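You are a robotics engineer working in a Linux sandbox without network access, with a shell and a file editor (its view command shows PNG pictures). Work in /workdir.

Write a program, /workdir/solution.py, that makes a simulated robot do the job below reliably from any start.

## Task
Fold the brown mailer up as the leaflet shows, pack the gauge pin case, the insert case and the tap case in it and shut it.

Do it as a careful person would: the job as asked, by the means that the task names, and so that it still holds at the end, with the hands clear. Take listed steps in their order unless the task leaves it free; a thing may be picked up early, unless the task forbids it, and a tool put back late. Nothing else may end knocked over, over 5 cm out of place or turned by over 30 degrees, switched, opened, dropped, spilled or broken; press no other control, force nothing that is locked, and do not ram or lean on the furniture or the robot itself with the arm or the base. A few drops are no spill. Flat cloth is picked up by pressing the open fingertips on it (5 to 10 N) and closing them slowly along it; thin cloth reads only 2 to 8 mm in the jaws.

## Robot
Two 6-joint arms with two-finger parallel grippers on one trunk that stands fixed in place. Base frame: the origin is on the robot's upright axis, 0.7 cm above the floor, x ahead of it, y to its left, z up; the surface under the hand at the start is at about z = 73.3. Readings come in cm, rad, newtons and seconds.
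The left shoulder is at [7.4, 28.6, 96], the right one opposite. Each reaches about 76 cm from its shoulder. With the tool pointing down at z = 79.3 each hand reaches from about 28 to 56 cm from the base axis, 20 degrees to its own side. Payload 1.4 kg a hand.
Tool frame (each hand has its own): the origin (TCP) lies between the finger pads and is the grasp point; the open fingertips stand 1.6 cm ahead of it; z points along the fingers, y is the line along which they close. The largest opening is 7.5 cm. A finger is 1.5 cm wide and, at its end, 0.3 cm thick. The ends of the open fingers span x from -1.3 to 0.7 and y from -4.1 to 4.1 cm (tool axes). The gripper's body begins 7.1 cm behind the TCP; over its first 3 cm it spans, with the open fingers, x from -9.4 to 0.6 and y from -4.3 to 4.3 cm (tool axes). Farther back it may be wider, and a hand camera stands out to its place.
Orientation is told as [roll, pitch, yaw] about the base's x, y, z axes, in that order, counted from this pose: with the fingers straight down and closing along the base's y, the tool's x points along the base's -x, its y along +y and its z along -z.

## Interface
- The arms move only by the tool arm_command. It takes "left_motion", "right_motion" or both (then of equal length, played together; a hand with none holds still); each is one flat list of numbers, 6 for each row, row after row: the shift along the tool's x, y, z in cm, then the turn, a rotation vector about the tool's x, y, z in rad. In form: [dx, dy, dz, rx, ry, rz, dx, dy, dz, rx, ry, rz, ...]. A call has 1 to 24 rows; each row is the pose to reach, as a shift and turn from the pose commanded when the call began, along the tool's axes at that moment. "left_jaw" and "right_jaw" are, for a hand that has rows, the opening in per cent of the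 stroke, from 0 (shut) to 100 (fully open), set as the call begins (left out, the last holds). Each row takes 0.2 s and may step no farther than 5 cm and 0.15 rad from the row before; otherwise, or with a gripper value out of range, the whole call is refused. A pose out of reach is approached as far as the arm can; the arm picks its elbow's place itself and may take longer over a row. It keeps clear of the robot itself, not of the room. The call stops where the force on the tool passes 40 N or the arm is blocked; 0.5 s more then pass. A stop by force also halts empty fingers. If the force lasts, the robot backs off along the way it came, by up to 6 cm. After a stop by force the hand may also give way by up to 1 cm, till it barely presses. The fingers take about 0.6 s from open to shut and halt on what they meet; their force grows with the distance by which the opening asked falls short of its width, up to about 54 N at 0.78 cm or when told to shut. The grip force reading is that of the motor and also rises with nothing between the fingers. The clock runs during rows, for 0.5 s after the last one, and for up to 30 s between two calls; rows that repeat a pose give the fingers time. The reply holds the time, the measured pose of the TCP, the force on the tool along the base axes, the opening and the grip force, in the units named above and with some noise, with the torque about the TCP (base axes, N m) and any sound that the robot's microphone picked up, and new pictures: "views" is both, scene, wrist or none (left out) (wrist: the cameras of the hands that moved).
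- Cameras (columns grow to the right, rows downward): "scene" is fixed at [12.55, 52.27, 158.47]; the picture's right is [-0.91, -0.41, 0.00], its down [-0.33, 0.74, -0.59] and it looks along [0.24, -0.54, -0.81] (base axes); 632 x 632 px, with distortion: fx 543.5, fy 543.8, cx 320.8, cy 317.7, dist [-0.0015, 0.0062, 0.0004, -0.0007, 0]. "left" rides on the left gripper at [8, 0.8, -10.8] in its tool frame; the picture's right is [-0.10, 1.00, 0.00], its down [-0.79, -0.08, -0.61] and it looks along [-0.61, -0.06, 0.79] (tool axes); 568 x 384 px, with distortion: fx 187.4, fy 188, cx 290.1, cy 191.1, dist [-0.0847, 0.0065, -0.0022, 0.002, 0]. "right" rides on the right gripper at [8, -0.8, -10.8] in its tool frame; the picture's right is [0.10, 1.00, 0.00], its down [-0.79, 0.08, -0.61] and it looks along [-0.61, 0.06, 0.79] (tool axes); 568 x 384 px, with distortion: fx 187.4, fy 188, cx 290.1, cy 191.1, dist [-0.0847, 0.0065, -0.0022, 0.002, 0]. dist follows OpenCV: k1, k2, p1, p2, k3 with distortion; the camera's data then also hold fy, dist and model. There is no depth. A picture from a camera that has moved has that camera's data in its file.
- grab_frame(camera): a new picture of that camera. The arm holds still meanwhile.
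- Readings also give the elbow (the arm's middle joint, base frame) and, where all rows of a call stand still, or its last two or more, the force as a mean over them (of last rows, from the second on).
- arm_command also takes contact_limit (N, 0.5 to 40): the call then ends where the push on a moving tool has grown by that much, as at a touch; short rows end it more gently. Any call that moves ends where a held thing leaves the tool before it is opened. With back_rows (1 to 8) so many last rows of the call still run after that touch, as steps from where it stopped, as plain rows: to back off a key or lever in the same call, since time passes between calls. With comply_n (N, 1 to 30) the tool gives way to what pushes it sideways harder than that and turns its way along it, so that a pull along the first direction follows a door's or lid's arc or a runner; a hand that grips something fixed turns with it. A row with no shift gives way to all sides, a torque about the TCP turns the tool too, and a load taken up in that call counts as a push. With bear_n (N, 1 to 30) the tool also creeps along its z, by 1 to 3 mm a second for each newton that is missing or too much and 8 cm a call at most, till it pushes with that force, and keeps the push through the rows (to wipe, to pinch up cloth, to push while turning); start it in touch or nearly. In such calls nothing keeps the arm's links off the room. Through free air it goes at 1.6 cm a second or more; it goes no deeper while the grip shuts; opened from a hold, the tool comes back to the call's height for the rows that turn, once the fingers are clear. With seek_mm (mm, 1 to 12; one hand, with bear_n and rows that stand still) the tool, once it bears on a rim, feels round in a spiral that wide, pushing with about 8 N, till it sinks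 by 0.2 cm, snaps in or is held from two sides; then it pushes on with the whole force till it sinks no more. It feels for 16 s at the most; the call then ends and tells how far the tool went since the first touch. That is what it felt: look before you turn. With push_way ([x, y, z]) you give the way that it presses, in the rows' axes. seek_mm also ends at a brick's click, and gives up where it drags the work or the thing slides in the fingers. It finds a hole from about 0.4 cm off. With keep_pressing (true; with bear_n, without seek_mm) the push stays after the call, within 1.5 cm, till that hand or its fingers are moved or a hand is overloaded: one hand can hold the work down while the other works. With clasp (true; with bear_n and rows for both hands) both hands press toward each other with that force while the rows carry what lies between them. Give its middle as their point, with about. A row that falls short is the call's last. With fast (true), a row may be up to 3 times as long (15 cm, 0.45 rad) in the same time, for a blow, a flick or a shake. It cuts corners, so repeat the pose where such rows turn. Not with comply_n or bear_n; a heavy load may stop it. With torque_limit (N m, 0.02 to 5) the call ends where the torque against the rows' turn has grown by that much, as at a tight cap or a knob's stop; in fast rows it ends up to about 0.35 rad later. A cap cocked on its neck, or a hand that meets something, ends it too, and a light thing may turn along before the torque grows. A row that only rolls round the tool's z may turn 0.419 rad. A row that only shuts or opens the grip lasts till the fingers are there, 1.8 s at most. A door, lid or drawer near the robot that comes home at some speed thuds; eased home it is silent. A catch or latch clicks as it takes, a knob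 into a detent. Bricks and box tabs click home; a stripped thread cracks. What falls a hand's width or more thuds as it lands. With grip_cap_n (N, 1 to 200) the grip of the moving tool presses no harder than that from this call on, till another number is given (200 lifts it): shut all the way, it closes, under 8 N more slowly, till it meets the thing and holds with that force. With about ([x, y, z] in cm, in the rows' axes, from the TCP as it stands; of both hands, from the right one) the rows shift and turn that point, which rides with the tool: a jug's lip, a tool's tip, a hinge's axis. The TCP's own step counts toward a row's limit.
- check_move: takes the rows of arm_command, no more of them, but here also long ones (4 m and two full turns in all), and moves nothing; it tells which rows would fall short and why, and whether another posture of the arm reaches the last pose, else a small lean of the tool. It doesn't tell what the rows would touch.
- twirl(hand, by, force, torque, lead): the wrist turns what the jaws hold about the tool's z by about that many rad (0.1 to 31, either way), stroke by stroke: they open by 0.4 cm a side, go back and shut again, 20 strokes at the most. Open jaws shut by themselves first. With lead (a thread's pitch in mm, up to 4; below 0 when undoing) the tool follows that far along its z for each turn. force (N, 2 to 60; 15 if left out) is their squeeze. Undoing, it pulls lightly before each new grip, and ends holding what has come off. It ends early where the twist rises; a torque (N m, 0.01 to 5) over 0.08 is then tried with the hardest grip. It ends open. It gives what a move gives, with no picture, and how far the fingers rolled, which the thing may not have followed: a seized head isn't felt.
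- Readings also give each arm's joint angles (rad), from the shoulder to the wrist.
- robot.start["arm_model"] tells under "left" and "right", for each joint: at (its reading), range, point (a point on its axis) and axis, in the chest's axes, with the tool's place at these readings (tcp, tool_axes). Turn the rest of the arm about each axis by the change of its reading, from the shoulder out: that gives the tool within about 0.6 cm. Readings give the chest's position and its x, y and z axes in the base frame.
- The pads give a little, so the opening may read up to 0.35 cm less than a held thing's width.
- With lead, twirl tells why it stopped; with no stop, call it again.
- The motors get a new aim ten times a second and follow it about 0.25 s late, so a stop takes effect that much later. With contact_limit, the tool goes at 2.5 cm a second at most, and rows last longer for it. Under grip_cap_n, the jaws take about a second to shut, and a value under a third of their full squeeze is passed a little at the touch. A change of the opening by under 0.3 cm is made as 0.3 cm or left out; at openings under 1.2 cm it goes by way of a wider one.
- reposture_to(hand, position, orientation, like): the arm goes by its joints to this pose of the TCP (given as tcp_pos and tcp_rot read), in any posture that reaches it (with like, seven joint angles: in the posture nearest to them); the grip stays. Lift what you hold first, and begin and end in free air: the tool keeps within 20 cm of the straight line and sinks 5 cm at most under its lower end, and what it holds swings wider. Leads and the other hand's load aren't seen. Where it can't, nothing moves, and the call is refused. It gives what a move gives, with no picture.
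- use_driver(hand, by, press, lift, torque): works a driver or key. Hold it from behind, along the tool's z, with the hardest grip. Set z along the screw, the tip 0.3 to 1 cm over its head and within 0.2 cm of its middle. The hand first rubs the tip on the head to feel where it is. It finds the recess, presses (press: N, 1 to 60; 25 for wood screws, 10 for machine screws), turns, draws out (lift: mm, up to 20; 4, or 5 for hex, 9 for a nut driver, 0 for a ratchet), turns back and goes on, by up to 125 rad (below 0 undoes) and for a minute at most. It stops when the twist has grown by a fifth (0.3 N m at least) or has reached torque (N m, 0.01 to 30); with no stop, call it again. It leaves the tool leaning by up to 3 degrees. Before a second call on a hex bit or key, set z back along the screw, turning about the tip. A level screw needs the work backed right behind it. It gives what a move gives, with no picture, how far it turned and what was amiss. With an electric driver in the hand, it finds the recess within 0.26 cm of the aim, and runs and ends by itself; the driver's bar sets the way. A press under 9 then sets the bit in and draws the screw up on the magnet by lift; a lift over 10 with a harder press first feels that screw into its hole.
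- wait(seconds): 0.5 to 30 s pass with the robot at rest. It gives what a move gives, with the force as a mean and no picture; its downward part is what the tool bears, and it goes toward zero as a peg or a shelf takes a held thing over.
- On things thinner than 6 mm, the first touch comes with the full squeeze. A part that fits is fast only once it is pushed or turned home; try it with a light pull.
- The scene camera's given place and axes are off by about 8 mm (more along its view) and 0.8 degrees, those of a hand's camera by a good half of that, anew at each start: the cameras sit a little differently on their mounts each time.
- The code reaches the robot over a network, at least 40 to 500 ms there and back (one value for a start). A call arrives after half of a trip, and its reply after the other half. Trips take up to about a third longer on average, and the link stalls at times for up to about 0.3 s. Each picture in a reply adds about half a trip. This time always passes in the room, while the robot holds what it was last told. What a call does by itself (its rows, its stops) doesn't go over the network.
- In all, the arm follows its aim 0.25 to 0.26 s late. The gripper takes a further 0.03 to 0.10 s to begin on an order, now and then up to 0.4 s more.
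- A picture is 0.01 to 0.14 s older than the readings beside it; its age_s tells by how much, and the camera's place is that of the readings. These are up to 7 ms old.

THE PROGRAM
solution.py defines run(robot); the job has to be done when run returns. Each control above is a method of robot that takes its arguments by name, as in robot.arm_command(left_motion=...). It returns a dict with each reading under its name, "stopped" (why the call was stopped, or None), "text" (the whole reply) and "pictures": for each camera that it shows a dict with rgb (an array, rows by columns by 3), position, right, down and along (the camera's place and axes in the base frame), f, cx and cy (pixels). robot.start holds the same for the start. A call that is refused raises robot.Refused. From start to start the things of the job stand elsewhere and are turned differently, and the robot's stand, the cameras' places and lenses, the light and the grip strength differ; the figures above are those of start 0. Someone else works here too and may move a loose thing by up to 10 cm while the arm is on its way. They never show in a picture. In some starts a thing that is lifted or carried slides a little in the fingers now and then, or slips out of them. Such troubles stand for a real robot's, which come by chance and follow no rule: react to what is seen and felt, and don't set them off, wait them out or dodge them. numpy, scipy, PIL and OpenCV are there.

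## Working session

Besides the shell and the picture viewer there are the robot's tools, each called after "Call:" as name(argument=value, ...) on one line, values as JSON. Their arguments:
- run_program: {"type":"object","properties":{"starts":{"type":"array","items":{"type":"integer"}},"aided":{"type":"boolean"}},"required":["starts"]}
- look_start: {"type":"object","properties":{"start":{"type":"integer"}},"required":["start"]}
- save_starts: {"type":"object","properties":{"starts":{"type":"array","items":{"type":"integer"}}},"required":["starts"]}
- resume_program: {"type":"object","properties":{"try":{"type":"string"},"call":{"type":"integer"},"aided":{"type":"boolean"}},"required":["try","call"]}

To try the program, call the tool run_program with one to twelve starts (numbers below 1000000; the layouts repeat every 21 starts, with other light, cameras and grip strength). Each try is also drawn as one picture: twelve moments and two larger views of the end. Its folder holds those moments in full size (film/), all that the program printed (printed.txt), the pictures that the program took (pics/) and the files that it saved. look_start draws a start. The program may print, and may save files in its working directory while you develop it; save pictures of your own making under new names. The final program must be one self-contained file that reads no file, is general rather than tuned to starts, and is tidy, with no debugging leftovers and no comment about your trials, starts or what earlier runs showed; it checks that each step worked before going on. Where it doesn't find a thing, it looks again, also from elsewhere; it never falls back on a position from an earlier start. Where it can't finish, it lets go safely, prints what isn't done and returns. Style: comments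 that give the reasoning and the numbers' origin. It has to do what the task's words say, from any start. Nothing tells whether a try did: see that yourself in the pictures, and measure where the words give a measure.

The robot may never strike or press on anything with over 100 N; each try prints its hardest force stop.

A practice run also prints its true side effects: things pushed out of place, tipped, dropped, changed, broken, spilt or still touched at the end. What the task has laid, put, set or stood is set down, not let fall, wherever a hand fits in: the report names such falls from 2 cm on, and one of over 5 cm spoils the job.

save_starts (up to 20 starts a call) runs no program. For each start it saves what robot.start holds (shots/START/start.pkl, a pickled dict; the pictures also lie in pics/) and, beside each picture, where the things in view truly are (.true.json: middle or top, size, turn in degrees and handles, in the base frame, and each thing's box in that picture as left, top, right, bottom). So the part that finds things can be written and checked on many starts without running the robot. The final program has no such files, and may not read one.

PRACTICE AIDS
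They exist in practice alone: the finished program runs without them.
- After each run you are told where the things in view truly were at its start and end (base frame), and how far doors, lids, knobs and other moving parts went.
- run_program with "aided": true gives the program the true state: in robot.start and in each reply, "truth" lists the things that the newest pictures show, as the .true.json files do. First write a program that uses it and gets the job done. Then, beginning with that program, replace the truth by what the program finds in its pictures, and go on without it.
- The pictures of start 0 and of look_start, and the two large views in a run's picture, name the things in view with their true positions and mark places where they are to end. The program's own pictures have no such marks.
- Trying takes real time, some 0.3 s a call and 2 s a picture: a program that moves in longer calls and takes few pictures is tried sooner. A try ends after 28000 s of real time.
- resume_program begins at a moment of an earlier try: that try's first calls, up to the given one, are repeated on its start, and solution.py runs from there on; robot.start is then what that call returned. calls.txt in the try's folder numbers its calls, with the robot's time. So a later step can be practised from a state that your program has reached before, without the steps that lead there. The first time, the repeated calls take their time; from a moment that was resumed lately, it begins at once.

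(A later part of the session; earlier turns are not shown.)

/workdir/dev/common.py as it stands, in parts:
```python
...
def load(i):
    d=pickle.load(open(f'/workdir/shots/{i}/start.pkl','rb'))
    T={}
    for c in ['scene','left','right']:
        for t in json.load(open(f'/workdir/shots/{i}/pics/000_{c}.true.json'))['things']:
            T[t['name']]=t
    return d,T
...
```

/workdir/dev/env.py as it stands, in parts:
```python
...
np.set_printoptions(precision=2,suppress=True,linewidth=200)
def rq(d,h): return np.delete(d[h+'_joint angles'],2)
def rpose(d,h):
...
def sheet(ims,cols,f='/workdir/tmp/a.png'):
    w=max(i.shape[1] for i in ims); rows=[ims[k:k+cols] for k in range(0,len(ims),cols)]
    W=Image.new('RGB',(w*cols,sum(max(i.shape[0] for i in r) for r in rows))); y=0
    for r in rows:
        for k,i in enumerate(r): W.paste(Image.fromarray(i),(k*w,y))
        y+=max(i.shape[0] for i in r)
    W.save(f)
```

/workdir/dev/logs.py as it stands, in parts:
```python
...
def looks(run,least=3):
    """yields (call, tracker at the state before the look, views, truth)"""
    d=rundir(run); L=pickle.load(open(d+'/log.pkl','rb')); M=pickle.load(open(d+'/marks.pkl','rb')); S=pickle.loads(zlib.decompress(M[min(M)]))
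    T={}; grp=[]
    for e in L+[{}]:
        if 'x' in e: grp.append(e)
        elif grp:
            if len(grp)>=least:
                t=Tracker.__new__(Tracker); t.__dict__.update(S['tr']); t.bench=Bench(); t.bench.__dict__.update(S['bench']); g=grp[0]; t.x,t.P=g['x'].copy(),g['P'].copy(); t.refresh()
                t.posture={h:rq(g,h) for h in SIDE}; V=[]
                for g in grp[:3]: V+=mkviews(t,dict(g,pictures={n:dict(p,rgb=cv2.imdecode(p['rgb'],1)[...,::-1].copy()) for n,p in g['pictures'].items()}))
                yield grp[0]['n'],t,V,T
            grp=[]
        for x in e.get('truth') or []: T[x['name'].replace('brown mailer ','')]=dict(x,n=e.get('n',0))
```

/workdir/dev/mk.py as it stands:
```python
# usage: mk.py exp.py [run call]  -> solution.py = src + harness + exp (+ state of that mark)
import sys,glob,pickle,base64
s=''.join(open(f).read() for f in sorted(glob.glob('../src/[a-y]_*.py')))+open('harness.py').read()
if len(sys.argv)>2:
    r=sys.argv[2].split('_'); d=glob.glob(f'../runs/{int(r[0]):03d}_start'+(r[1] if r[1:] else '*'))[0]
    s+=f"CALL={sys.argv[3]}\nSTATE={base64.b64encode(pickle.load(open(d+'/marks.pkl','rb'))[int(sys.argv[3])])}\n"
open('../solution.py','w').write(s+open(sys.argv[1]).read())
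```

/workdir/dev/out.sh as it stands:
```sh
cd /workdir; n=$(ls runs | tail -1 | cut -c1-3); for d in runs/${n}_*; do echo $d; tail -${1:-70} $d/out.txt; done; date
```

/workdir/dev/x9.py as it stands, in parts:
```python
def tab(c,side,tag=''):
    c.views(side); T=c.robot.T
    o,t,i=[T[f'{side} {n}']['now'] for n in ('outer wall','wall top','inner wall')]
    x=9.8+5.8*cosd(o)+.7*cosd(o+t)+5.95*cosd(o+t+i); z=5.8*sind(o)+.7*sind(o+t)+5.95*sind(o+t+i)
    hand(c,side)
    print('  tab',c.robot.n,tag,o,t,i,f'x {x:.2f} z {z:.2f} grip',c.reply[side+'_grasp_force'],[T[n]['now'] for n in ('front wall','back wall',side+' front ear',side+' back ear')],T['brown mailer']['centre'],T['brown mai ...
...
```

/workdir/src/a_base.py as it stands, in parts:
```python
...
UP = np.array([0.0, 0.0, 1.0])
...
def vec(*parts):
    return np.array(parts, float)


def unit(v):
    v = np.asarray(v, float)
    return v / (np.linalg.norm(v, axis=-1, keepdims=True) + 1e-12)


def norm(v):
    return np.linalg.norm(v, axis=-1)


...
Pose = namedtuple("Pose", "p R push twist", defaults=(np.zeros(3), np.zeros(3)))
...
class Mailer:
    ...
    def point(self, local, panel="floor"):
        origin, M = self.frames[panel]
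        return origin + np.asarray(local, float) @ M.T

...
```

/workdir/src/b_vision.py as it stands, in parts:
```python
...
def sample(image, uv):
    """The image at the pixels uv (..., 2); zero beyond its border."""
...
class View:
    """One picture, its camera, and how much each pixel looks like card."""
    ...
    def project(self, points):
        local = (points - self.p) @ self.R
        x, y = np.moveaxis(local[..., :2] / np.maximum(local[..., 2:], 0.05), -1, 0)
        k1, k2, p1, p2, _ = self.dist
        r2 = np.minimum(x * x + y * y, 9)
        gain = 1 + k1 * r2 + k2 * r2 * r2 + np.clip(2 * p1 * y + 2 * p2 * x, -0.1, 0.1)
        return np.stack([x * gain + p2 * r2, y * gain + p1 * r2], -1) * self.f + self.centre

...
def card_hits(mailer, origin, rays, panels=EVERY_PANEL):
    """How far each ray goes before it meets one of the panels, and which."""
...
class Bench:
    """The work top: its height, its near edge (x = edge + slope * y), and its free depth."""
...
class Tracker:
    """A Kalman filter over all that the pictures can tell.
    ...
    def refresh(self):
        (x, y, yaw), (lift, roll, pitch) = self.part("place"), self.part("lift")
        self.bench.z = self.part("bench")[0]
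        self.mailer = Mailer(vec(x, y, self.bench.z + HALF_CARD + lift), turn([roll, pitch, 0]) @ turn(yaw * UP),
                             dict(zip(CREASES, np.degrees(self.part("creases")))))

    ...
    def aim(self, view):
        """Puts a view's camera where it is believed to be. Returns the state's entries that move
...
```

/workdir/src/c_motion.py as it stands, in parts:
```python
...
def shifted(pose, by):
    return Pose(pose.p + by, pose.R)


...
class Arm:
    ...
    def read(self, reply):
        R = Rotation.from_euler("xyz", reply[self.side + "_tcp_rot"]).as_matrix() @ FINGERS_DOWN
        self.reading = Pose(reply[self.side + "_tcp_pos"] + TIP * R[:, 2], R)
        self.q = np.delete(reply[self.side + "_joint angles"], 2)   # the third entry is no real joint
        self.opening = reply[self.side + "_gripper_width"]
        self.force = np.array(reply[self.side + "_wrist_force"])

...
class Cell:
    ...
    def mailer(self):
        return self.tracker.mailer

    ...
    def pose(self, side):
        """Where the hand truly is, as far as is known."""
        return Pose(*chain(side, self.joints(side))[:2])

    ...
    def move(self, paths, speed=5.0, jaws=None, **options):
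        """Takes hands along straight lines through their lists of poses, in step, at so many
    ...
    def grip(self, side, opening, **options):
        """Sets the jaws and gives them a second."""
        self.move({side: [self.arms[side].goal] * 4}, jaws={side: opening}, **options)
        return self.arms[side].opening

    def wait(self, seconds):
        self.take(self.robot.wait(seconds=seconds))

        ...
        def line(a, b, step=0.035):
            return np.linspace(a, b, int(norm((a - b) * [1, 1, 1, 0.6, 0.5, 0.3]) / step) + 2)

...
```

```bash
cd /workdir/dev; sh out.sh 50 | cut -c1-200
```

```text
runs/035_start3
    369 l  at [-7.8 -2.   4.7] err [-0.4 -0.2 -0.5] [-0.  0. -0.] F [0. 1. 5.] T [ 2.  9. -8.] w 4.56
  tab 369  90.4 65.8 52.4 x 3.90 z 3.23 grip 0.1 [90.9, 80.9, 89.9, 90.4] [47.9, -2.3, 74.2] -87.0 [0, 0, 0]
== MARK 369 rolled t 618.7 cpu 1
    371 l  at [-7.3 -2.7  2.4] err [-0.7 -0.8 -1.2] [-1.  1. -0.] F [-6. -4.  3.] T [ 5. -4. -6.] w 4.33
  tab 371  90.4 71.4 68.4 x 5.29 z 1.45 grip 0.8 [90.9, 82.2, 90.0, 90.0] [47.9, -2.3, 74.2] -87.0 [0, 0, 0]
    373 l  at [-8.2 -2.7  1.5] err [-0.9 -0.9 -1.4] [-2.  1. -0.] F [3. 3. 2.] T [-1.  3. 10.] w 3.0
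  tab 373  90.2 74.9 82.3 x 6.82 z 0.49 grip 0.4 [91.0, 82.5, 89.7, 89.7] [47.9, -2.4, 74.2] -87.0 [0, 0, 0]
== MARK 373 down t 623.5 cpu 1
    375 l  at [-8.3 -2.1  1.1] err [-0.4 -0.2  0.3] [-0.  0. -0.] F [ 3.  2. -0.] T [-12.  -3.   2.] w 3.0
  tab 375 low 89.9 75.2 83.5 x 6.96 z 0.44 grip 1.1 [90.9, 82.7, 89.5, 89.5] [47.9, -2.4, 74.2] -87.0 [0, 0, 0]
    377 l  at [-8.5 -1.8  1.2] err [-0.6  0.   0.4] [ 0.  0. -0.] F [3. 2. 1.] T [-9. -3.  5.] w 2.31
  tab 377 w 2.4 89.8 76.5 89.1 x 7.64 z 0.21 grip 0.7 [90.9, 82.8, 89.5, 89.5] [47.9, -2.4, 74.2] -87.0 [0, 0, 0]
    379 l  at [-8.7 -1.8  1.1] err [-0.8  0.1  0.3] [ 0.  1. -0.] F [ 1.  2. -1.] T [ -8. -12.   5.] w 1.87
  tab 379 w 1.9 90.4 73.8 96.0 x 8.07 z 0.13 grip 3.2 [90.9, 82.8, 89.9, 90.7] [48.0, -2.4, 74.2] -87.0 [0, 0, 0]
  !! 380 stopped in row 2 (left hand): the held thing left the tool; the commanded pose is now the measured one
    381 l  at [-8.9 -1.7  1.1] err [-0. -0.  0.] [0. 0. 0.] F [1. 1. 0.] T [ 3. -8.  8.] w 1.45
  tab 381 w 1.5 90.4 69.4 104.9 x 8.55 z 0.12 grip 3.4 [90.8, 82.8, 89.9, 90.7] [48.0, -2.5, 74.2] -87.0 [0, 0, 0]
  !! 382 stopped in row 3 (left hand): the held thing left the tool; the commanded pose is now the measured one
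    383 l  at [-9.  -1.7  1.1] err [-0. -0.  0.] [0. 0. 0.] F [ 0. -0.  1.] T [ 6.  2. -1.] w 1.07
  tab 383 w 1.2 89.9 69.2 109.5 x 9.01 z 0.10 grip 1.7 [90.9, 82.8, 89.5, 89.7] [48.0, -2.5, 74.2] -87.0 [0, 0, 0]
    385 l  at [-9.3 -1.8  1.2] err [-0.2 -0.1  0. ] [ 1. -0.  0.] F [ 4.  5. -1.] T [-13.  -0.   2.] w 0.86
  tab 385 w 0.5 90.0 69.3 110.8 x 9.16 z 0.10 grip 34.0 [91.2, 82.8, 89.6, 89.5] [48.0, -2.4, 74.3] -87.0 [0, 0, 0]
== MARK 385 shut t 633.4 cpu 1
    387 l  at [-9.3 -1.8  1.2] err [-0.2 -0.1  0. ] [ 1. -0.  0.] F [ 5.  2. -3.] T [-2.  1.  1.] w 1.47
  tab 387 w 1.5 89.8 68.8 108.1 x 8.83 z 0.12 grip 0.3 [90.7, 82.8, 89.5, 89.6] [48.0, -2.4, 74.2] -87.0 [0, 0, 0]
    389 l  at [-9.2 -1.8  1.2] err [-0.2 -0.   0. ] [ 1. -0.  0.] F [ 5.  5. -2.] T [-9. -3.  1.] w 2.48
  tab 389 w 2.5 89.3 67.9 103.5 x 8.26 z 0.20 grip 0.5 [90.7, 82.8, 89.5, 89.5] [48.0, -2.4, 74.2] -87.0 [0, 0, 0]
== MARK 389 end t 636.7 cpu 2
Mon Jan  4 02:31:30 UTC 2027
```

```bash
cd /workdir/dev; sed -n 1,6p x9.py > tab.py; cat tab.py > x10.py; cat >> x10.py <<'E'
def main(cell):
    side='left'
    g=cell.arms[side].goal
    cell.grip(side,0,grip_cap_n=6); tab(cell,side,'cap6')
    for f in (8,14,20,26):
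        cell.move({side:[Pose(g.p,g.R,-f*UP)]},3); tab(cell,side,f'press {f}')
    cell.move({side:[g]},3); tab(cell,side,f'unload')
    for w in (1.5,3):
        cell.grip(side,w); tab(cell,side,f'w {w}')
E
python3 mk.py x10.py 35_3 385
```

```text
(no output)
```

Call:
resume_program(try="035_start3", call=385, aided=true)

```text
start 3: the program ran to its end; ended at 647 s after 16 calls; force stops 0; side effects: lot mailer front is still touched; lot mailer left inner is still touched; picture: runs/036_start3/film.png
truly, at the start (base frame, cm): brown mailer middle [42.0, 0.8, 74.2], turned -110.0 degrees; gauge pin case middle [44.8, -24.6, 74.9], turned -126.0 degrees; brown mailer inside top [42.4, 0.6, 74.4], turned -110.0 degrees; insert case middle [55.7, 45.8, 74.9], turned -39.0 degrees; tap case middle [61.0, -29.6, 74.9], turned -155.0 degrees; brown mailer front wall middle [34.2, 3.6, 74.2], turned to 0.0 degrees (shut 90.0, open 0.0); brown mailer left front ear middle [38.4, 14.7, 74.2], turned to -0.0 degrees (shut 90.0, open 0.0); brown mailer right front ear middle [30.3, -7.6, 74.2], turned to -0.0 degrees (shut 90.0, open 0.0); brown mailer left outer wall middle [46.4, 12.8, 74.2], turned to -0.0 degrees (shut 90.0, open 0.0); brown mailer left wall top middle [47.5, 15.8, 74.2], turned to 0.0 degrees (shut 90.0, open 0.0); brown mailer right outer wall middle [37.7, -11.2, 74.2], turned to -0.0 degrees (shut 90.0, open 0.0); brown mailer left inner wall middle [48.6, 18.8, 74.2], turned to 0.0 degrees (shut 90.0, open 0.0); brown mailer right wall top middle [36.6, -14.3, 74.2], turned to 0.0 degrees (shut 90.0, open 0.0); brown mailer back wall middle [49.8, -2.1, 74.2], turned to -0.0 degrees (shut 90.0, open 0.0); brown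 mailer right inner wall middle [35.5, -17.2, 74.2], turned to 0.0 degrees (shut 90.0, open 0.0); brown mailer left back ear middle [53.7, 9.1, 74.2], turned to 0.0 degrees (shut 90.0, open 0.0)
truly, at the end (base frame, cm): brown mailer middle [48.0, -2.4, 74.2], turned -87.0 degrees; gauge pin case middle [46.1, -30.6, 74.9], turned -163.0 degrees; insert case middle [55.7, 45.8, 74.9], turned -39.0 degrees; tap case middle [57.7, -27.4, 74.9], turned -129.0 degrees; brown mailer left front ear middle [44.4, 6.9, 77.0], turned to 89.4 degrees (shut 90.0, open 0.0); brown mailer left outer wall middle [47.4, 7.4, 77.2], turned to 89.2 degrees (shut 90.0, open 0.0); brown mailer left inner wall middle [47.4, 6.3, 77.5], turned to 102.3 degrees (shut 90.0, open 0.0); brown mailer right front ear middle [45.6, -12.0, 77.0], turned to 91.2 degrees (shut 90.0, open 0.0); brown mailer left wall top middle [47.4, 7.2, 80.2], turned to 66.6 degrees (shut 90.0, open 0.0); brown mailer left back ear middle [50.8, 7.3, 77.3], turned to 89.4 degrees (shut 90.0, open 0.0); brown mailer front wall middle [42.6, -2.7, 77.1], turned to 90.9 degrees (shut 90.0, open 0.0); brown mailer right outer wall middle [48.7, -15.1, 74.3], turned to 0.8 degrees (shut 90.0, open 0.0); brown mailer right back ear middle [51.9, -11.5, 77.3], turned to 93.5 degrees (shut 90.0, open 0.0); brown mailer right wall top middle [48.9, -18.4, 74.3], turned to -0.1 degrees (shut 90.0, open 0.0); brown mailer left lid wing middle [54.0, 8.8, 85.3], turned to 1.3 degrees (shut 90.0, open 0.0); brown mailer back wall middle [53.7, -2.1, 77.1], turned to 82.8 degrees (shut 90.0, open 0.0)
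truly, parts that move: brown mailer front wall turns from 90 (shut) to 0 (open) degrees: 0 at the start, 0 to 91.2 on the way, 90.9 at the end; brown mailer left front ear turns from 90 (shut) to 0 (open) degrees: -0 at the start, -0 to 90.2 on the way, 89.4 at the end; brown mailer right front ear turns from 90 (shut) to 0 (open) degrees: -0 at the start, -0 to 91.4 on the way, 91.2 at the end; brown mailer left outer wall turns from 90 (shut) to 0 (open) degrees: -0 at the start, -0 to 90.5 on the way, 89.2 at the end; brown mailer left wall top turns from 90 (shut) to 0 (open) degrees: 0 at the start, 0 to 76.5 on the way, 66.6 at the end; brown mailer right outer wall turns from 90 (shut) to 0 (open) degrees: -0 at the start, -0 to 8.6 on the way, 0.8 at the end; brown mailer left inner wall turns from 90 (shut) to 0 (open) degrees: 0 at the start, 0 to 111.2 on the way, 102.3 at the end; brown mailer right wall top turns from 90 (shut) to 0 (open) degrees: 0 at the start, -0.1 to 0 on the way, -0.1 at the end
```

```bash
cd /workdir/dev; sh out.sh 50 | cut -c1-200
```

```text
runs/036_start3
    387 l  at [-9.3 -1.8  1.2] err [-0.2 -0.1  0. ] [ 1. -0.  0.] F [ 4.  4. -2.] T [-14.  -1.  -1.] w 0.86
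  tab 387 cap6 90.0 69.3 110.8 x 9.16 z 0.10 grip 34.5 [91.2, 82.8, 89.6, 89.6] [48.0, -2.4, 74.3] -87.0 [0, 0, 0]
    389 l  at [-9.2 -2.1  0.9] err [-0.2 -0.3 -0.3] [-0. -0. -0.] F [3. 2. 9.] T [-18.  12.   2.] w 0.86
  tab 389 press 8 90.0 68.9 111.1 x 9.15 z 0.10 grip 34.5 [91.1, 82.8, 89.6, 89.6] [48.0, -2.4, 74.3] -87.0 [0, 0, 0]
    391 l  at [-9.3 -2.2  0.7] err [-0.3 -0.4 -0.5] [-1. -0. -0.] F [ 3.  2. 15.] T [-22.  18.  -4.] w 0.86
  tab 391 press 14 90.0 68.8 111.2 x 9.15 z 0.10 grip 34.8 [90.9, 82.8, 89.6, 89.6] [48.0, -2.4, 74.2] -87.0 [0, 0, 0]
    393 l  at [-9.4 -2.5  0.4] err [-0.4 -0.8 -0.7] [-1. -0. -0.] F [ 2.  2. 20.] T [ 1. 23.  1.] w 0.86
  tab 393 press 20 90.0 68.8 111.2 x 9.15 z 0.10 grip 34.1 [90.9, 82.8, 89.6, 89.6] [48.0, -2.4, 74.2] -87.0 [0, 0, 0]
    395 l  at [-9.5 -2.6  0.3] err [-0.5 -0.9 -0.9] [-1. -0. -0.] F [ 2.  3. 25.] T [-3. 19. -5.] w 0.86
  tab 395 press 26 90.0 68.9 111.2 x 9.16 z 0.10 grip 34.0 [90.9, 82.8, 89.6, 89.6] [47.9, -2.4, 74.2] -87.0 [0, 0, 0]
    397 l  at [-9.2 -1.8  1.2] err [-0.2 -0.   0. ] [ 1. -1. -0.] F [ 0. -1. -3.] T [  0. -12.  -3.] w 0.86
  tab 397 unload 90.0 69.0 111.1 x 9.16 z 0.10 grip 34.0 [90.9, 82.8, 89.6, 89.6] [48.0, -2.4, 74.2] -87.0 [0, 0, 0]
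    399 l  at [-9.2 -1.8  1.2] err [-0.2 -0.   0. ] [ 1. -1. -0.] F [ 0. -0. -3.] T [-5. -8. -0.] w 1.47
  tab 399 w 1.5 89.8 68.4 108.5 x 8.83 z 0.12 grip 0.3 [90.9, 82.8, 89.5, 89.6] [48.0, -2.4, 74.2] -87.0 [0, 0, 0]
    401 l  at [-9.2 -1.8  1.2] err [-0.2 -0.   0.1] [ 1. -1. -0.] F [ 0. -1. -4.] T [-6. -9. -2.] w 2.96
  tab 401 w 3 89.2 66.6 102.3 x 8.02 z 0.26 grip 0.1 [90.9, 82.8, 89.4, 89.4] [48.0, -2.4, 74.2] -87.0 [0, 0, 0]
== MARK 401 end t 646.7 cpu 1
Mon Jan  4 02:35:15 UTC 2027
```

```bash
cd /workdir/dev; cat tab.py > x10.py; cat >> x10.py <<'E'
def main(cell):
    side='left'
    g=cell.arms[side].goal
    for cap in (6,12):
        cell.grip(side,1.8); 
        g2=shifted(g,2*UP)
        cell.move({side:[g2]},3); tab(cell,side,'up')
        for k in range(3):
            cell.grip(side,0,grip_cap_n=cap)
            if not cell.reply['stopped']: break
        tab(cell,side,f'cap {cap}')
        for f in (10,20,28):
            cell.move({side:[Pose(g2.p,g.R,-f*UP)]},3); tab(cell,side,f'press {f}')
        cell.move({side:[g]},3); tab(cell,side,f'unload')
    for w in (1.5,3):
        cell.grip(side,w); tab(cell,side,f'w {w}')
E
python3 mk.py x10.py 35_3 385
```

```text
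(no output)
```

Call:
resume_program(try="035_start3", call=385, aided=true)

```text
start 3: the program ran to its end; ended at 665 s after 30 calls; force stops 0; side effects: lot mailer front is still touched; lot mailer left inner is still touched; picture: runs/037_start3/film.png
truly, at the start (base frame, cm): brown mailer middle [42.0, 0.8, 74.2], turned -110.0 degrees; gauge pin case middle [44.8, -24.6, 74.9], turned -126.0 degrees; brown mailer inside top [42.4, 0.6, 74.4], turned -110.0 degrees; insert case middle [55.7, 45.8, 74.9], turned -39.0 degrees; tap case middle [61.0, -29.6, 74.9], turned -155.0 degrees; brown mailer front wall middle [34.2, 3.6, 74.2], turned to 0.0 degrees (shut 90.0, open 0.0); brown mailer left front ear middle [38.4, 14.7, 74.2], turned to -0.0 degrees (shut 90.0, open 0.0); brown mailer right front ear middle [30.3, -7.6, 74.2], turned to -0.0 degrees (shut 90.0, open 0.0); brown mailer left outer wall middle [46.4, 12.8, 74.2], turned to -0.0 degrees (shut 90.0, open 0.0); brown mailer left wall top middle [47.5, 15.8, 74.2], turned to 0.0 degrees (shut 90.0, open 0.0); brown mailer right outer wall middle [37.7, -11.2, 74.2], turned to -0.0 degrees (shut 90.0, open 0.0); brown mailer left inner wall middle [48.6, 18.8, 74.2], turned to 0.0 degrees (shut 90.0, open 0.0); brown mailer right wall top middle [36.6, -14.3, 74.2], turned to 0.0 degrees (shut 90.0, open 0.0); brown mailer back wall middle [49.8, -2.1, 74.2], turned to -0.0 degrees (shut 90.0, open 0.0); brown mailer right inner wall middle [35.5, -17.2, 74.2], turned to 0.0 degrees (shut 90.0, open 0.0); brown mailer left back ear middle [53.7, 9.1, 74.2], turned to 0.0 degrees (shut 90.0, open 0.0)
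truly, at the end (base frame, cm): brown mailer middle [48.2, -2.2, 74.3], turned -86.0 degrees; gauge pin case middle [46.1, -30.6, 74.9], turned -163.0 degrees; insert case middle [55.7, 45.8, 74.9], turned -39.0 degrees; tap case middle [57.7, -27.4, 74.9], turned -129.0 degrees; brown mailer left inner wall middle [47.7, 5.9, 77.9], turned to 91.6 degrees (shut 90.0, open 0.0); brown mailer left wall top middle [47.6, 7.5, 80.2], turned to 61.8 degrees (shut 90.0, open 0.0); brown mailer left outer wall middle [47.6, 7.7, 77.2], turned to 88.0 degrees (shut 90.0, open 0.0); brown mailer left front ear middle [44.6, 7.1, 77.1], turned to 89.3 degrees (shut 90.0, open 0.0); brown mailer right front ear middle [45.8, -11.8, 77.1], turned to 91.2 degrees (shut 90.0, open 0.0); brown mailer left back ear middle [51.0, 7.5, 77.3], turned to 89.1 degrees (shut 90.0, open 0.0); brown mailer front wall middle [42.8, -2.5, 77.2], turned to 89.5 degrees (shut 90.0, open 0.0); brown mailer right outer wall middle [49.0, -14.9, 74.3], turned to 0.8 degrees (shut 90.0, open 0.0); brown mailer right back ear middle [52.2, -11.3, 77.3], turned to 93.5 degrees (shut 90.0, open 0.0); brown mailer left lid wing middle [54.4, 9.1, 85.2], turned to 1.3 degrees (shut 90.0, open 0.0); brown mailer right wall top middle [49.2, -18.1, 74.4], turned to -0.0 degrees (shut 90.0, open 0.0); brown mailer back wall middle [54.0, -1.8, 77.1], turned to 82.5 degrees (shut 90.0, open 0.0)
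truly, parts that move: brown mailer front wall turns from 90 (shut) to 0 (open) degrees: 0 at the start, 0 to 91.3 on the way, 89.5 at the end; brown mailer left front ear turns from 90 (shut) to 0 (open) degrees: -0 at the start, -0 to 89.9 on the way, 89.3 at the end; brown mailer right front ear turns from 90 (shut) to 0 (open) degrees: -0 at the start, -0 to 91.2 on the way, 91.2 at the end; brown mailer left outer wall turns from 90 (shut) to 0 (open) degrees: -0 at the start, -0 to 90.4 on the way, 88 at the end; brown mailer left wall top turns from 90 (shut) to 0 (open) degrees: 0 at the start, 0 to 74.1 on the way, 61.8 at the end; brown mailer right outer wall turns from 90 (shut) to 0 (open) degrees: -0 at the start, -0 to 1.1 on the way, 0.8 at the end; brown mailer left inner wall turns from 90 (shut) to 0 (open) degrees: 0 at the start, 0 to 110.8 on the way, 91.6 at the end; brown mailer right wall top turns from 90 (shut) to 0 (open) degrees: 0 at the start, -0.1 to 0 on the way, -0 at the end
```

```bash
cd /workdir/dev; sh out.sh 50 | cut -c1-150
```

```text
runs/037_start3
    388 l  at [-9.4 -1.9  2.9] err [-0.4 -0.2 -0.2] [ 0. -0.  0.] F [ 1. -0. -4.] T [ 6. -3. -4.] w 1.76
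  tab 388 up 89.3 66.2 104.5 x 8.20 z 0.23 grip 0.8 [90.5, 82.7, 89.5, 89.5] [47.8, -2.1, 74.4] -86.0 [0, 0, 0]
    390 l  at [-9.6 -2.   3. ] err [-0.6 -0.3 -0.2] [0. 1. 0.] F [ 2.  2. -0.] T [  1. -10.   2.] w 0.9
  tab 390 cap 6 90.0 69.3 110.7 x 9.15 z 0.10 grip 8.5 [90.5, 82.7, 89.6, 89.6] [47.8, -2.0, 74.5] -86.0 [0, 0, 0]
    392 l  at [-9.5 -2.6  2.3] err [-0.5 -0.8 -0.8] [-1.  0. -0.] F [0. 1. 8.] T [-1.  3.  2.] w 0.92
  tab 392 press 10 90.3 69.2 110.8 x 9.15 z 0.10 grip 7.9 [91.2, 82.7, 89.8, 89.8] [47.6, -2.1, 74.2] -86.0 [0, 0, 0]
    394 l  at [-9.7 -3.3  0.6] err [-0.7 -1.5 -2.5] [-3.  0.  0.] F [ 1.  2. 12.] T [7. 6. 9.] w 0.94
  tab 394 press 20 90.2 72.9 107.3 x 9.15 z 0.05 grip 9.5 [91.3, 82.7, 89.7, 89.8] [47.5, -2.1, 74.2] -86.0 [0, 0, 0]
    396 l  at [-9.9 -3.8 -0.2] err [-0.9 -2.1 -3.3] [-4.  0.  0.] F [ 3.  3. 17.] T [15.  1.  5.] w 0.92
  tab 396 press 28 90.0 74.1 106.1 x 9.15 z 0.04 grip 8.6 [91.3, 82.7, 89.6, 89.6] [47.5, -2.1, 74.2] -86.0 [0, 0, 0]
    398 l  at [-9.7 -2.5  0.7] err [-0.6 -0.8 -0.4] [-1. -0.  0.] F [-1. -2. -0.] T [-16. -20.   1.] w 0.92
  tab 398 unload 90.1 73.4 106.8 x 9.15 z 0.05 grip 8.5 [91.3, 82.7, 89.6, 89.7] [47.9, -2.0, 74.4] -86.0 [0, 0, 0]
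    401 l  at [-9.9 -2.1  3. ] err [-0.9 -0.4 -0.2] [0. 1. 0.] F [ 0.  0. -2.] T [  1. -11.   5.] w 1.83
  tab 401 up 89.8 72.2 106.8 x 9.03 z 0.07 grip 0.1 [90.0, 82.5, 89.5, 89.5] [47.9, -2.0, 74.3] -86.0 [0, 0, 0]
    403 l  at [-9.7 -2.   3.2] err [-0.6 -0.3  0. ] [0. 0. 0.] F [ 0.  0. -0.] T [ -3. -16.   1.] w 0.86
  tab 403 cap 12 90.3 70.5 109.5 x 9.14 z 0.08 grip 30.1 [89.9, 82.5, 89.8, 89.9] [47.9, -1.9, 74.3] -86.0 [0, 0, 0]
    405 l  at [-9.7 -2.3  2.7] err [-0.6 -0.6 -0.4] [-1.  0.  0.] F [ 1. -0. 11.] T [39. -2.  9.] w 0.86
  tab 405 press 10 90.4 70.6 109.5 x 9.15 z 0.08 grip 29.4 [89.9, 82.5, 89.8, 89.9] [47.9, -2.0, 74.3] -86.0 [0, 0, 0]
    407 l  at [-9.8 -2.7  2.3] err [-0.7 -1.  -0.8] [-1.  0.  0.] F [ 0.  0. 20.] T [ 9.  4. -1.] w 0.86
  tab 407 press 20 90.4 70.6 109.5 x 9.15 z 0.08 grip 29.6 [90.1, 82.5, 89.8, 89.9] [47.9, -2.0, 74.3] -86.0 [0, 0, 0]
    409 l  at [-10.   -3.1   1.6] err [-1.  -1.3 -1.5] [-2.  1.  0.] F [ 0. -1. 26.] T [36.  5.  5.] w 0.86
  tab 409 press 28 90.4 70.7 109.4 x 9.15 z 0.08 grip 30.0 [90.1, 82.5, 89.9, 90.0] [47.9, -2.0, 74.3] -86.0 [0, 0, 0]
    411 l  at [-9.5 -1.9  2.9] err [-0.5 -0.2  1.8] [ 0. -0.  0.] F [-2. -3.  2.] T [-23.  -3.  -3.] w 0.86
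  tab 411 unload 90.3 70.3 109.7 x 9.14 z 0.08 grip 29.6 [90.3, 82.5, 89.8, 89.8] [48.1, -2.1, 74.3] -86.0 [0, 0, 0]
    413 l  at [-9.2 -1.5  3. ] err [-0.2  0.3  1.9] [ 1. -1.  0.] F [-2. -4.  1.] T [-10.  -7.  -1.] w 1.49
  tab 413 w 1.5 89.3 66.4 104.3 x 8.20 z 0.23 grip 1.0 [89.5, 82.5, 89.4, 89.4] [48.2, -2.2, 74.3] -86.0 [0, 0, 0]
    415 l  at [-8.9 -1.   3.2] err [0.1 0.7 2. ] [ 2. -1.  0.] F [-2. -3.  1.] T [-7.  1. -3.] w 3.0
  tab 415 w 3 88.0 61.8 91.6 x 6.55 z 0.92 grip 0.0 [89.5, 82.5, 89.3, 89.1] [48.2, -2.2, 74.3] -86.0 [0, 0, 0]
== MARK 415 end t 665.4 cpu 1
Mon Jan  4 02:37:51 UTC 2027
```

```bash
cd /workdir/dev; cat logs.py env.py; cat > ortho.py <<'E'
exec(open('env.py').read())
# best close views of the slot region
best=[]
for r in sys.argv[1:]:
    d=glob.glob(f'../runs/{r}*')[0]; L=pickle.load(open(d+'/log.pkl','rb'))
    import zlib,types
    sys.modules['solmod']=types.ModuleType('solmod'); sys.modules['solmod'].Case=Case
    S=pickle.loads(zlib.decompress(list(pickle.load(open(d+'/marks.pkl','rb')).values())[-1]))
    t=Tracker.__new__(Tracker); t.__dict__.update(S['tr']); t.bench=Bench()
    for k,e in enumerate(L[1:],1):
        for n,p in e['pictures'].items():
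            if n=='scene': continue
            t.x=e['x'].copy(); t.refresh()
            v=View(n,{**p,'rgb':cv2.imdecode(p['rgb'],1)[...,::-1]}); v.q=np.delete(e[n+'_joint angles'],2); t.aim(v)
            for s in (1,-1):
                P=t.mailer.point((9.1*s,0,.15)); ray=unit(P-v.p)
                if ray@v.R[:,2]>.7 and card_hits(t.mailer,v.p,ray[None])[0][0]>norm(P-v.p)-.5:
                    g=np.stack(np.meshgrid(np.arange(-6,6,.025),s*np.arange(7,11,.025)),-1)
                    im=sample(v.rgb,v.project(t.mailer.point(np.dstack([g[...,1],g[...,0],0*g[...,0]+.15]))))
                    best.append((norm(P-v.p)/abs(ray[2]),f"{r} {e['n']}{n[0]}",im))
best.sort(key=lambda b:b[0]); ims=[]
for d,n,im in best[:15]:
    im=(255*(im/255)**.7).astype('uint8')
    for x in (8,9,10): cv2.line(im,(0,int((x-7)*40)),(15,int((x-7)*40)),(255,0,0)); cv2.line(im,(230,int((x-7)*40)),(250,int((x-7)*40)),(255,0,0))
    cv2.putText(im,f'{n} {d:.0f}',(3,14),0,.5,(255,255,0)); ims.append(im)
sheet(ims,3)
E
python3 ortho.py 020_start3 025_start3 027_start3 032_start3
```

```text
exec(open('env.py').read())
import zlib,types
sys.modules['solmod']=types.ModuleType('solmod'); sys.modules['solmod'].Case=Case
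def short(n): return ''.join(w[0] for w in n.split()).upper() if n!='lid' else 'LID'
def rundir(r):
    r=r.split('_'); return glob.glob(f'/workdir/runs/{int(r[0]):03d}_start'+(r[1] if r[1:] else '*'))[0]
def looks(run,least=3):
    """yields (call, tracker at the state before the look, views, truth)"""
    d=rundir(run); L=pickle.load(open(d+'/log.pkl','rb')); M=pickle.load(open(d+'/marks.pkl','rb')); S=pickle.loads(zlib.decompress(M[min(M)]))
    T={}; grp=[]
    for e in L+[{}]:
        if 'x' in e: grp.append(e)
        elif grp:
            if len(grp)>=least:
                t=Tracker.__new__(Tracker); t.__dict__.update(S['tr']); t.bench=Bench(); t.bench.__dict__.update(S['bench']); g=grp[0]; t.x,t.P=g['x'].copy(),g['P'].copy(); t.refresh()
                t.posture={h:rq(g,h) for h in SIDE}; V=[]
                for g in grp[:3]: V+=mkviews(t,dict(g,pictures={n:dict(p,rgb=cv2.imdecode(p['rgb'],1)[...,::-1].copy()) for n,p in g['pictures'].items()}))
                yield grp[0]['n'],t,V,T
            grp=[]
        for x in e.get('truth') or []: T[x['name'].replace('brown mailer ','')]=dict(x,n=e.get('n',0))
import pickle,glob,sys,time,os
from PIL import Image
for f in sorted(glob.glob('/workdir/src/[a-y]_*.py')): exec(compile(open(f).read(),f,'exec'))
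np.set_printoptions(precision=2,suppress=True,linewidth=200)
def rq(d,h): return np.delete(d[h+'_joint angles'],2)
def rpose(d,h):
    R=Rotation.from_euler('xyz',d[h+'_tcp_rot']).as_matrix()@np.diag([-1.,1,-1]); return Pose(d[h+'_tcp_pos']+TIP*R[:,2],R)
def mkviews(t,d):
    for h in SIDE: t.moved_to(h,rq(d,h))
    sp=np.vstack([arm_beads(h,rq(d,h)+t.offset(h),d[h+'_gripper_width']) for h in SIDE])
    return [t.view(n,p,sp) for n,p in d.get('pictures',{}).items()]
def overlay(m,v,mask=True):
    im=(255*(v.rgb/255)**.8).astype('uint8')
    if mask: im[::GRID,::GRID][v.clear<.5]=(0,160,255)
    e=visible_edges(m,v)
    for u,s in zip(e.uv,e.silhouette): cv2.circle(im,tuple(np.round(u).astype(int)),1,(255,0,0) if s else (0,0,255),-1)
    return im
def sheet(ims,cols,f='/workdir/tmp/a.png'):
    w=max(i.shape[1] for i in ims); rows=[ims[k:k+cols] for k in range(0,len(ims),cols)]
    W=Image.new('RGB',(w*cols,sum(max(i.shape[0] for i in r) for r in rows))); y=0
    for r in rows:
        for k,i in enumerate(r): W.paste(Image.fromarray(i),(k*w,y))
        y+=max(i.shape[0] for i in r)
    W.save(f)
```

View /workdir/tmp/a.png

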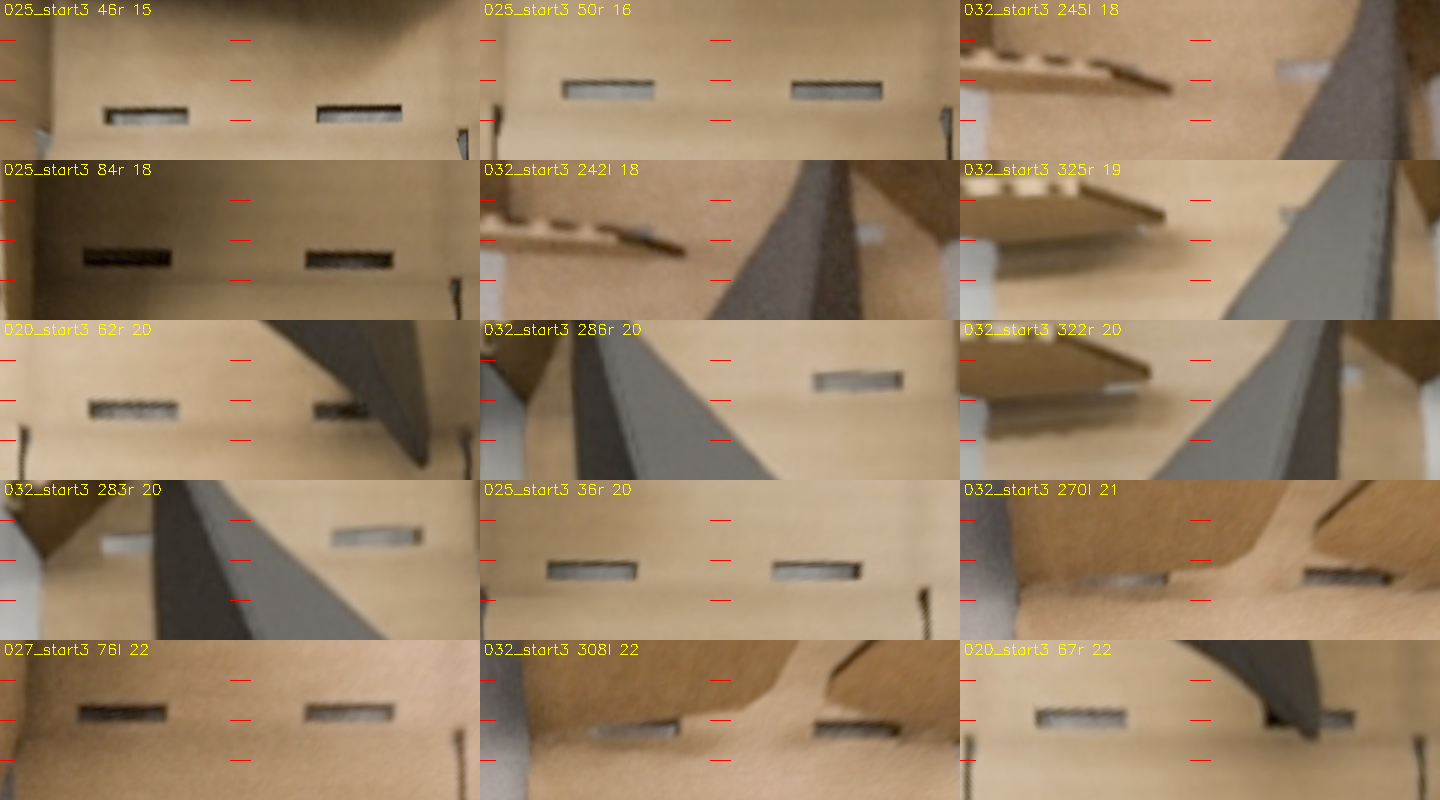

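```bash
cd /workdir/dev; cat tab.py > x10.py; cat >> x10.py <<'E'
def main(cell):
    side='left'
    g=cell.arms[side].goal
    for cap in (13,18):
        cell.grip(side,2.4); 
        g2=shifted(g,2.5*UP+cell.mailer.R@vec(0,1.5,0))
        cell.move({side:[g2]},3); tab(cell,side,'up')
        for k in range(3):
            cell.grip(side,0,grip_cap_n=6)
            if not cell.reply['stopped']: break
        cell.grip(side,0,grip_cap_n=cap)
        tab(cell,side,f'cap {cap}')
        for f in (15,22,28,34):
            cell.move({side:[Pose(g2.p,g.R,-f*UP)]},3); tab(cell,side,f'press {f}')
            if cell.pose(side).p[2]<cell.bench.z+.6: break
        cell.move({side:[shifted(cell.pose(side),.5*UP)]},3); tab(cell,side,f'unload')
    for w in (1.5,3):
        cell.grip(side,w); tab(cell,side,f'w {w}')
E
python3 mk.py x10.py 35_3 385
```

```text
(no output)
```

Call:
resume_program(try="035_start3", call=385, aided=true)

```text
start 3: the program ran to its end; ended at 674 s after 36 calls; force stops 0; side effects: lot mailer front is still touched; picture: runs/038_start3/film.png
truly, at the start (base frame, cm): brown mailer middle [42.0, 0.8, 74.2], turned -110.0 degrees; gauge pin case middle [44.8, -24.6, 74.9], turned -126.0 degrees; brown mailer inside top [42.4, 0.6, 74.4], turned -110.0 degrees; insert case middle [55.7, 45.8, 74.9], turned -39.0 degrees; tap case middle [61.0, -29.6, 74.9], turned -155.0 degrees; brown mailer front wall middle [34.2, 3.6, 74.2], turned to 0.0 degrees (shut 90.0, open 0.0); brown mailer left front ear middle [38.4, 14.7, 74.2], turned to -0.0 degrees (shut 90.0, open 0.0); brown mailer right front ear middle [30.3, -7.6, 74.2], turned to -0.0 degrees (shut 90.0, open 0.0); brown mailer left outer wall middle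 [46.4, 12.8, 74.2], turned to -0.0 degrees (shut 90.0, open 0.0); brown mailer left wall top middle [47.5, 15.8, 74.2], turned to 0.0 degrees (shut 90.0, open 0.0); brown mailer right outer wall middle [37.7, -11.2, 74.2], turned to -0.0 degrees (shut 90.0, open 0.0); brown mailer left inner wall middle [48.6, 18.8, 74.2], turned to 0.0 degrees (shut 90.0, open 0.0); brown mailer right wall top middle [36.6, -14.3, 74.2], turned to 0.0 degrees (shut 90.0, open 0.0); brown mailer back wall middle [49.8, -2.1, 74.2], turned to -0.0 degrees (shut 90.0, open 0.0); brown mailer right inner wall middle [35.5, -17.2, 74.2], turned to 0.0 degrees (shut 90.0, open 0.0); brown mailer left back ear middle [53.7, 9.1, 74.2], turned to 0.0 degrees (shut 90.0, open 0.0)
truly, at the end (base frame, cm): brown mailer middle [47.8, -2.2, 74.2], turned -86.0 degrees; gauge pin case middle [46.1, -30.6, 74.9], turned -163.0 degrees; insert case middle [55.7, 45.8, 74.9], turned -39.0 degrees; tap case middle [57.7, -27.4, 74.9], turned -129.0 degrees; brown mailer left outer wall middle [47.1, 7.6, 77.2], turned to 89.6 degrees (shut 90.0, open 0.0); brown mailer left inner wall middle [47.2, 6.9, 77.3], turned to 101.2 degrees (shut 90.0, open 0.0); brown mailer left front ear middle [44.2, 7.1, 77.0], turned to 89.5 degrees (shut 90.0, open 0.0); brown mailer right front ear middle [45.5, -11.8, 77.0], turned to 91.2 degrees (shut 90.0, open 0.0); brown mailer left wall top middle [47.1, 7.3, 80.1], turned to 77.9 degrees (shut 90.0, open 0.0); brown mailer left back ear middle [50.3, 7.5, 77.1], turned to 89.5 degrees (shut 90.0, open 0.0); brown mailer front wall middle [42.5, -2.6, 77.1], turned to 90.8 degrees (shut 90.0, open 0.0); brown mailer right back ear middle [51.6, -11.3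, 77.1], turned to 93.5 degrees (shut 90.0, open 0.0); brown mailer right outer wall middle [48.7, -14.9, 74.3], turned to 0.8 degrees (shut 90.0, open 0.0); brown mailer left lid wing middle [52.8, 9.0, 85.3], turned to 0.6 degrees (shut 90.0, open 0.0); brown mailer right wall top middle [49.0, -18.2, 74.3], turned to -0.1 degrees (shut 90.0, open 0.0); brown mailer back wall middle [53.3, -1.8, 77.2], turned to 88.1 degrees (shut 90.0, open 0.0)
truly, parts that move: brown mailer front wall turns from 90 (shut) to 0 (open) degrees: 0 at the start, 0 to 91.2 on the way, 90.8 at the end; brown mailer left front ear turns from 90 (shut) to 0 (open) degrees: -0 at the start, -0 to 89.9 on the way, 89.5 at the end; brown mailer right front ear turns from 90 (shut) to 0 (open) degrees: -0 at the start, -0 to 91.2 on the way, 91.2 at the end; brown mailer left outer wall turns from 90 (shut) to 0 (open) degrees: -0 at the start, -0 to 90.4 on the way, 89.6 at the end; brown mailer left wall top turns from 90 (shut) to 0 (open) degrees: 0 at the start, 0 to 79.7 on the way, 77.9 at the end; brown mailer right outer wall turns from 90 (shut) to 0 (open) degrees: -0 at the start, -0 to 0.8 on the way, 0.8 at the end; brown mailer left inner wall turns from 90 (shut) to 0 (open) degrees: 0 at the start, 0 to 110.8 on the way, 101.2 at the end; brown mailer right wall top turns from 90 (shut) to 0 (open) degrees: 0 at the start, -0.1 to 0 on the way, -0.1 at the end
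```

```bash
cd /workdir/dev; sh out.sh 50 | cut -c1-110
```

```text
runs/038_start3
    388 l  at [-8.8 -1.   3.3] err [ 0.2 -0.7 -0.4] [-1. -1. -1.] F [ 2. -1. -4.] T [ 7. -3.  4.] w 2.37
  tab 388 up 88.3 63.1 94.6 x 6.94 z 0.70 grip 0.7 [90.5, 82.7, 89.4, 89.2] [48.0, -2.3, 74.3] -87.0 [0, 0, 0]
    391 l  at [-9.3 -1.   3.4] err [-0.3 -0.7 -0.3] [-1. -0. -0.] F [-0. -0. -0.] T [  8. -14.  -0.] w 0.88
  tab 391 cap 13 90.2 69.9 110.2 x 9.15 z 0.09 grip 23.5 [90.5, 82.7, 89.7, 89.7] [48.0, -2.3, 74.3] -86.0 [0,
    393 l  at [-9.4 -1.3  2.7] err [-0.4 -1.1 -0.9] [-2. -0. -0.] F [ 2.  1. 16.] T [-3.  7.  8.] w 0.88
  tab 393 press 15 90.3 70.0 110.1 x 9.15 z 0.09 grip 23.6 [90.7, 82.7, 89.8, 89.8] [47.9, -2.3, 74.3] -86.0 [
    395 l  at [-9.5 -1.6  2.5] err [-0.5 -1.4 -1.1] [-2.  0. -0.] F [ 0. -2. 21.] T [16. 13.  2.] w 0.88
  tab 395 press 22 90.3 70.0 110.0 x 9.14 z 0.09 grip 22.8 [90.7, 82.7, 89.8, 89.8] [47.9, -2.3, 74.3] -86.0 [
    397 l  at [-9.8 -1.9  1.8] err [-0.7 -1.7 -1.8] [-3.  1. -0.] F [ 0. -1. 26.] T [31. 15.  4.] w 0.88
  tab 397 press 28 90.3 73.4 106.8 x 9.15 z 0.05 grip 23.7 [90.7, 82.7, 89.8, 89.8] [47.9, -2.3, 74.3] -86.0 [
    399 l  at [-9.8 -2.1  1.4] err [-0.8 -1.8 -2.2] [-3.  1. -0.] F [ 3.  2. 30.] T [34. 20.  4.] w 0.94
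  tab 399 press 34 90.3 79.1 101.2 x 9.14 z -0.02 grip 26.5 [90.7, 82.8, 89.8, 89.8] [47.9, -2.3, 74.3] -86.0 
  !! 400 None heard: click, click
    401 l  at [-9.4 -1.1  2.8] err [0.4 1.  0.8] [ 2. -1.  0.] F [4. 3. 0.] T [ -2. -10.   2.] w 0.9
  tab 401 unload 90.0 79.7 100.7 x 9.15 z -0.02 grip 23.9 [90.7, 87.6, 89.6, 89.6] [47.9, -2.3, 74.2] -86.0 [0
    404 l  at [-9.5 -0.5  3.5] err [-0.5 -0.2 -0.2] [1. 0. 0.] F [-0. -0. -4.] T [-4. -8.  3.] w 2.39
  tab 404 up 89.6 78.6 100.5 x 9.02 z -0.01 grip 0.0 [90.7, 87.9, 89.5, 89.5] [47.9, -2.3, 74.2] -86.0 [0, 0, 
    407 l  at [-9.3 -0.2  3.7] err [-0.3  0.1  0.1] [ 1. -0.  0.] F [2. 2. 1.] T [-6. -7.  1.] w 0.92
  tab 407 cap 18 90.2 78.5 101.8 x 9.15 z -0.01 grip 16.5 [90.7, 87.9, 89.7, 89.7] [47.9, -2.3, 74.2] -86.0 [0
    409 l  at [-9.4 -0.6  3.2] err [-0.4 -0.3 -0.4] [ 0.  0. -0.] F [ 2.  1. 16.] T [13. 15.  1.] w 0.92
  tab 409 press 15 90.3 78.5 101.8 x 9.15 z -0.01 grip 16.6 [90.7, 88.0, 89.8, 89.8] [47.9, -2.3, 74.2] -86.0 
    411 l  at [-9.6 -0.9  2.7] err [-0.6 -0.7 -0.9] [-1.  0. -0.] F [ 1. -1. 21.] T [17. 13. -1.] w 0.94
  tab 411 press 22 90.4 78.5 101.8 x 9.15 z -0.01 grip 18.0 [90.7, 88.0, 89.9, 89.9] [47.9, -2.3, 74.3] -86.0 
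    413 l  at [-9.6 -1.1  1.4] err [-0.5 -0.9 -2.3] [-1.  0. -0.] F [ 2.  3. 21.] T [22. 12. -9.] w 0.94
  tab 413 press 28 90.3 78.9 101.4 x 9.14 z -0.02 grip 18.2 [90.7, 88.0, 89.8, 89.8] [47.9, -2.3, 74.2] -86.0 
    415 l  at [-9.7 -1.8 -0.3] err [-0.7 -1.5 -3.9] [-3.  0. -0.] F [ 3.  5. 19.] T [19. 17. -3.] w 0.92
  tab 415 press 34 90.0 79.1 101.3 x 9.15 z -0.02 grip 16.6 [90.7, 88.0, 89.5, 89.5] [47.9, -2.3, 74.3] -86.0 
    417 l  at [-9.5 -0.9  0.6] err [0.2 0.8 0.4] [ 2. -1.  1.] F [ 4.  4. -3.] T [-8.  2. -4.] w 0.9
  tab 417 unload 89.7 79.1 101.3 x 9.15 z -0.01 grip 15.5 [90.7, 88.0, 89.5, 89.5] [47.8, -2.2, 74.3] -86.0 [0
    419 l  at [-9.6 -1.   0.7] err [0.1 0.7 0.4] [ 2. -1.  1.] F [ 3.  3. -2.] T [ 5. -7. -5.] w 1.49
  tab 419 w 1.5 89.6 77.9 101.2 x 9.02 z 0.00 grip 0.1 [90.8, 88.1, 89.5, 89.5] [47.8, -2.2, 74.2] -86.0 [0, 0
    421 l  at [-9.6 -1.   0.6] err [0.1 0.7 0.4] [ 2. -1.  1.] F [ 3.  3. -3.] T [-1. -4. -2.] w 3.0
  tab 421 w 3 89.6 77.9 101.2 x 9.02 z 0.00 grip 0.2 [90.8, 88.1, 89.5, 89.5] [47.8, -2.2, 74.2] -86.0 [0, 0, 
== MARK 421 end t 674.2 cpu 1
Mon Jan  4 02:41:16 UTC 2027
```

```bash
cd /workdir/dev
cat tab.py > x10.py; cat >> x10.py <<'E'
def shut(cell,side,w):
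    for k in range(4):
        cell.grip(side,w,grip_cap_n=200)
        if not cell.reply['stopped']: break
def main(cell):
    side='left'
    g=cell.arms[side].goal
    g2=shifted(g,0.3*UP+cell.mailer.R@vec(-1.0,1.5,0))
    cell.move({side:[shifted(g,0.3*UP+cell.mailer.R@vec(0,1.5,0))]},3); tab(cell,side,'up')
    cell.move({side:[g2]},2,{side:1.2},grip_cap_n=200); tab(cell,side,'1.2')
    shut(cell,side,0.7); tab(cell,side,'0.7')
    for f in range(14,38,3):
        cell.move({side:[Pose(g2.p,g.R,-f*UP)]},3); cell.wait(2); tab(cell,side,f'press {f} {"click" in cell.reply["text"]}')
        if cell.pose(side).p[2]<cell.bench.z+.5: break
    cell.move({side:[shifted(cell.pose(side),.8*UP)]},3); tab(cell,side,f'unload')
    for w in (1.5,4):
        cell.grip(side,w); tab(cell,side,f'w {w}')
E
python3 mk.py x10.py 35_3 373
```

```text
(no output)
```

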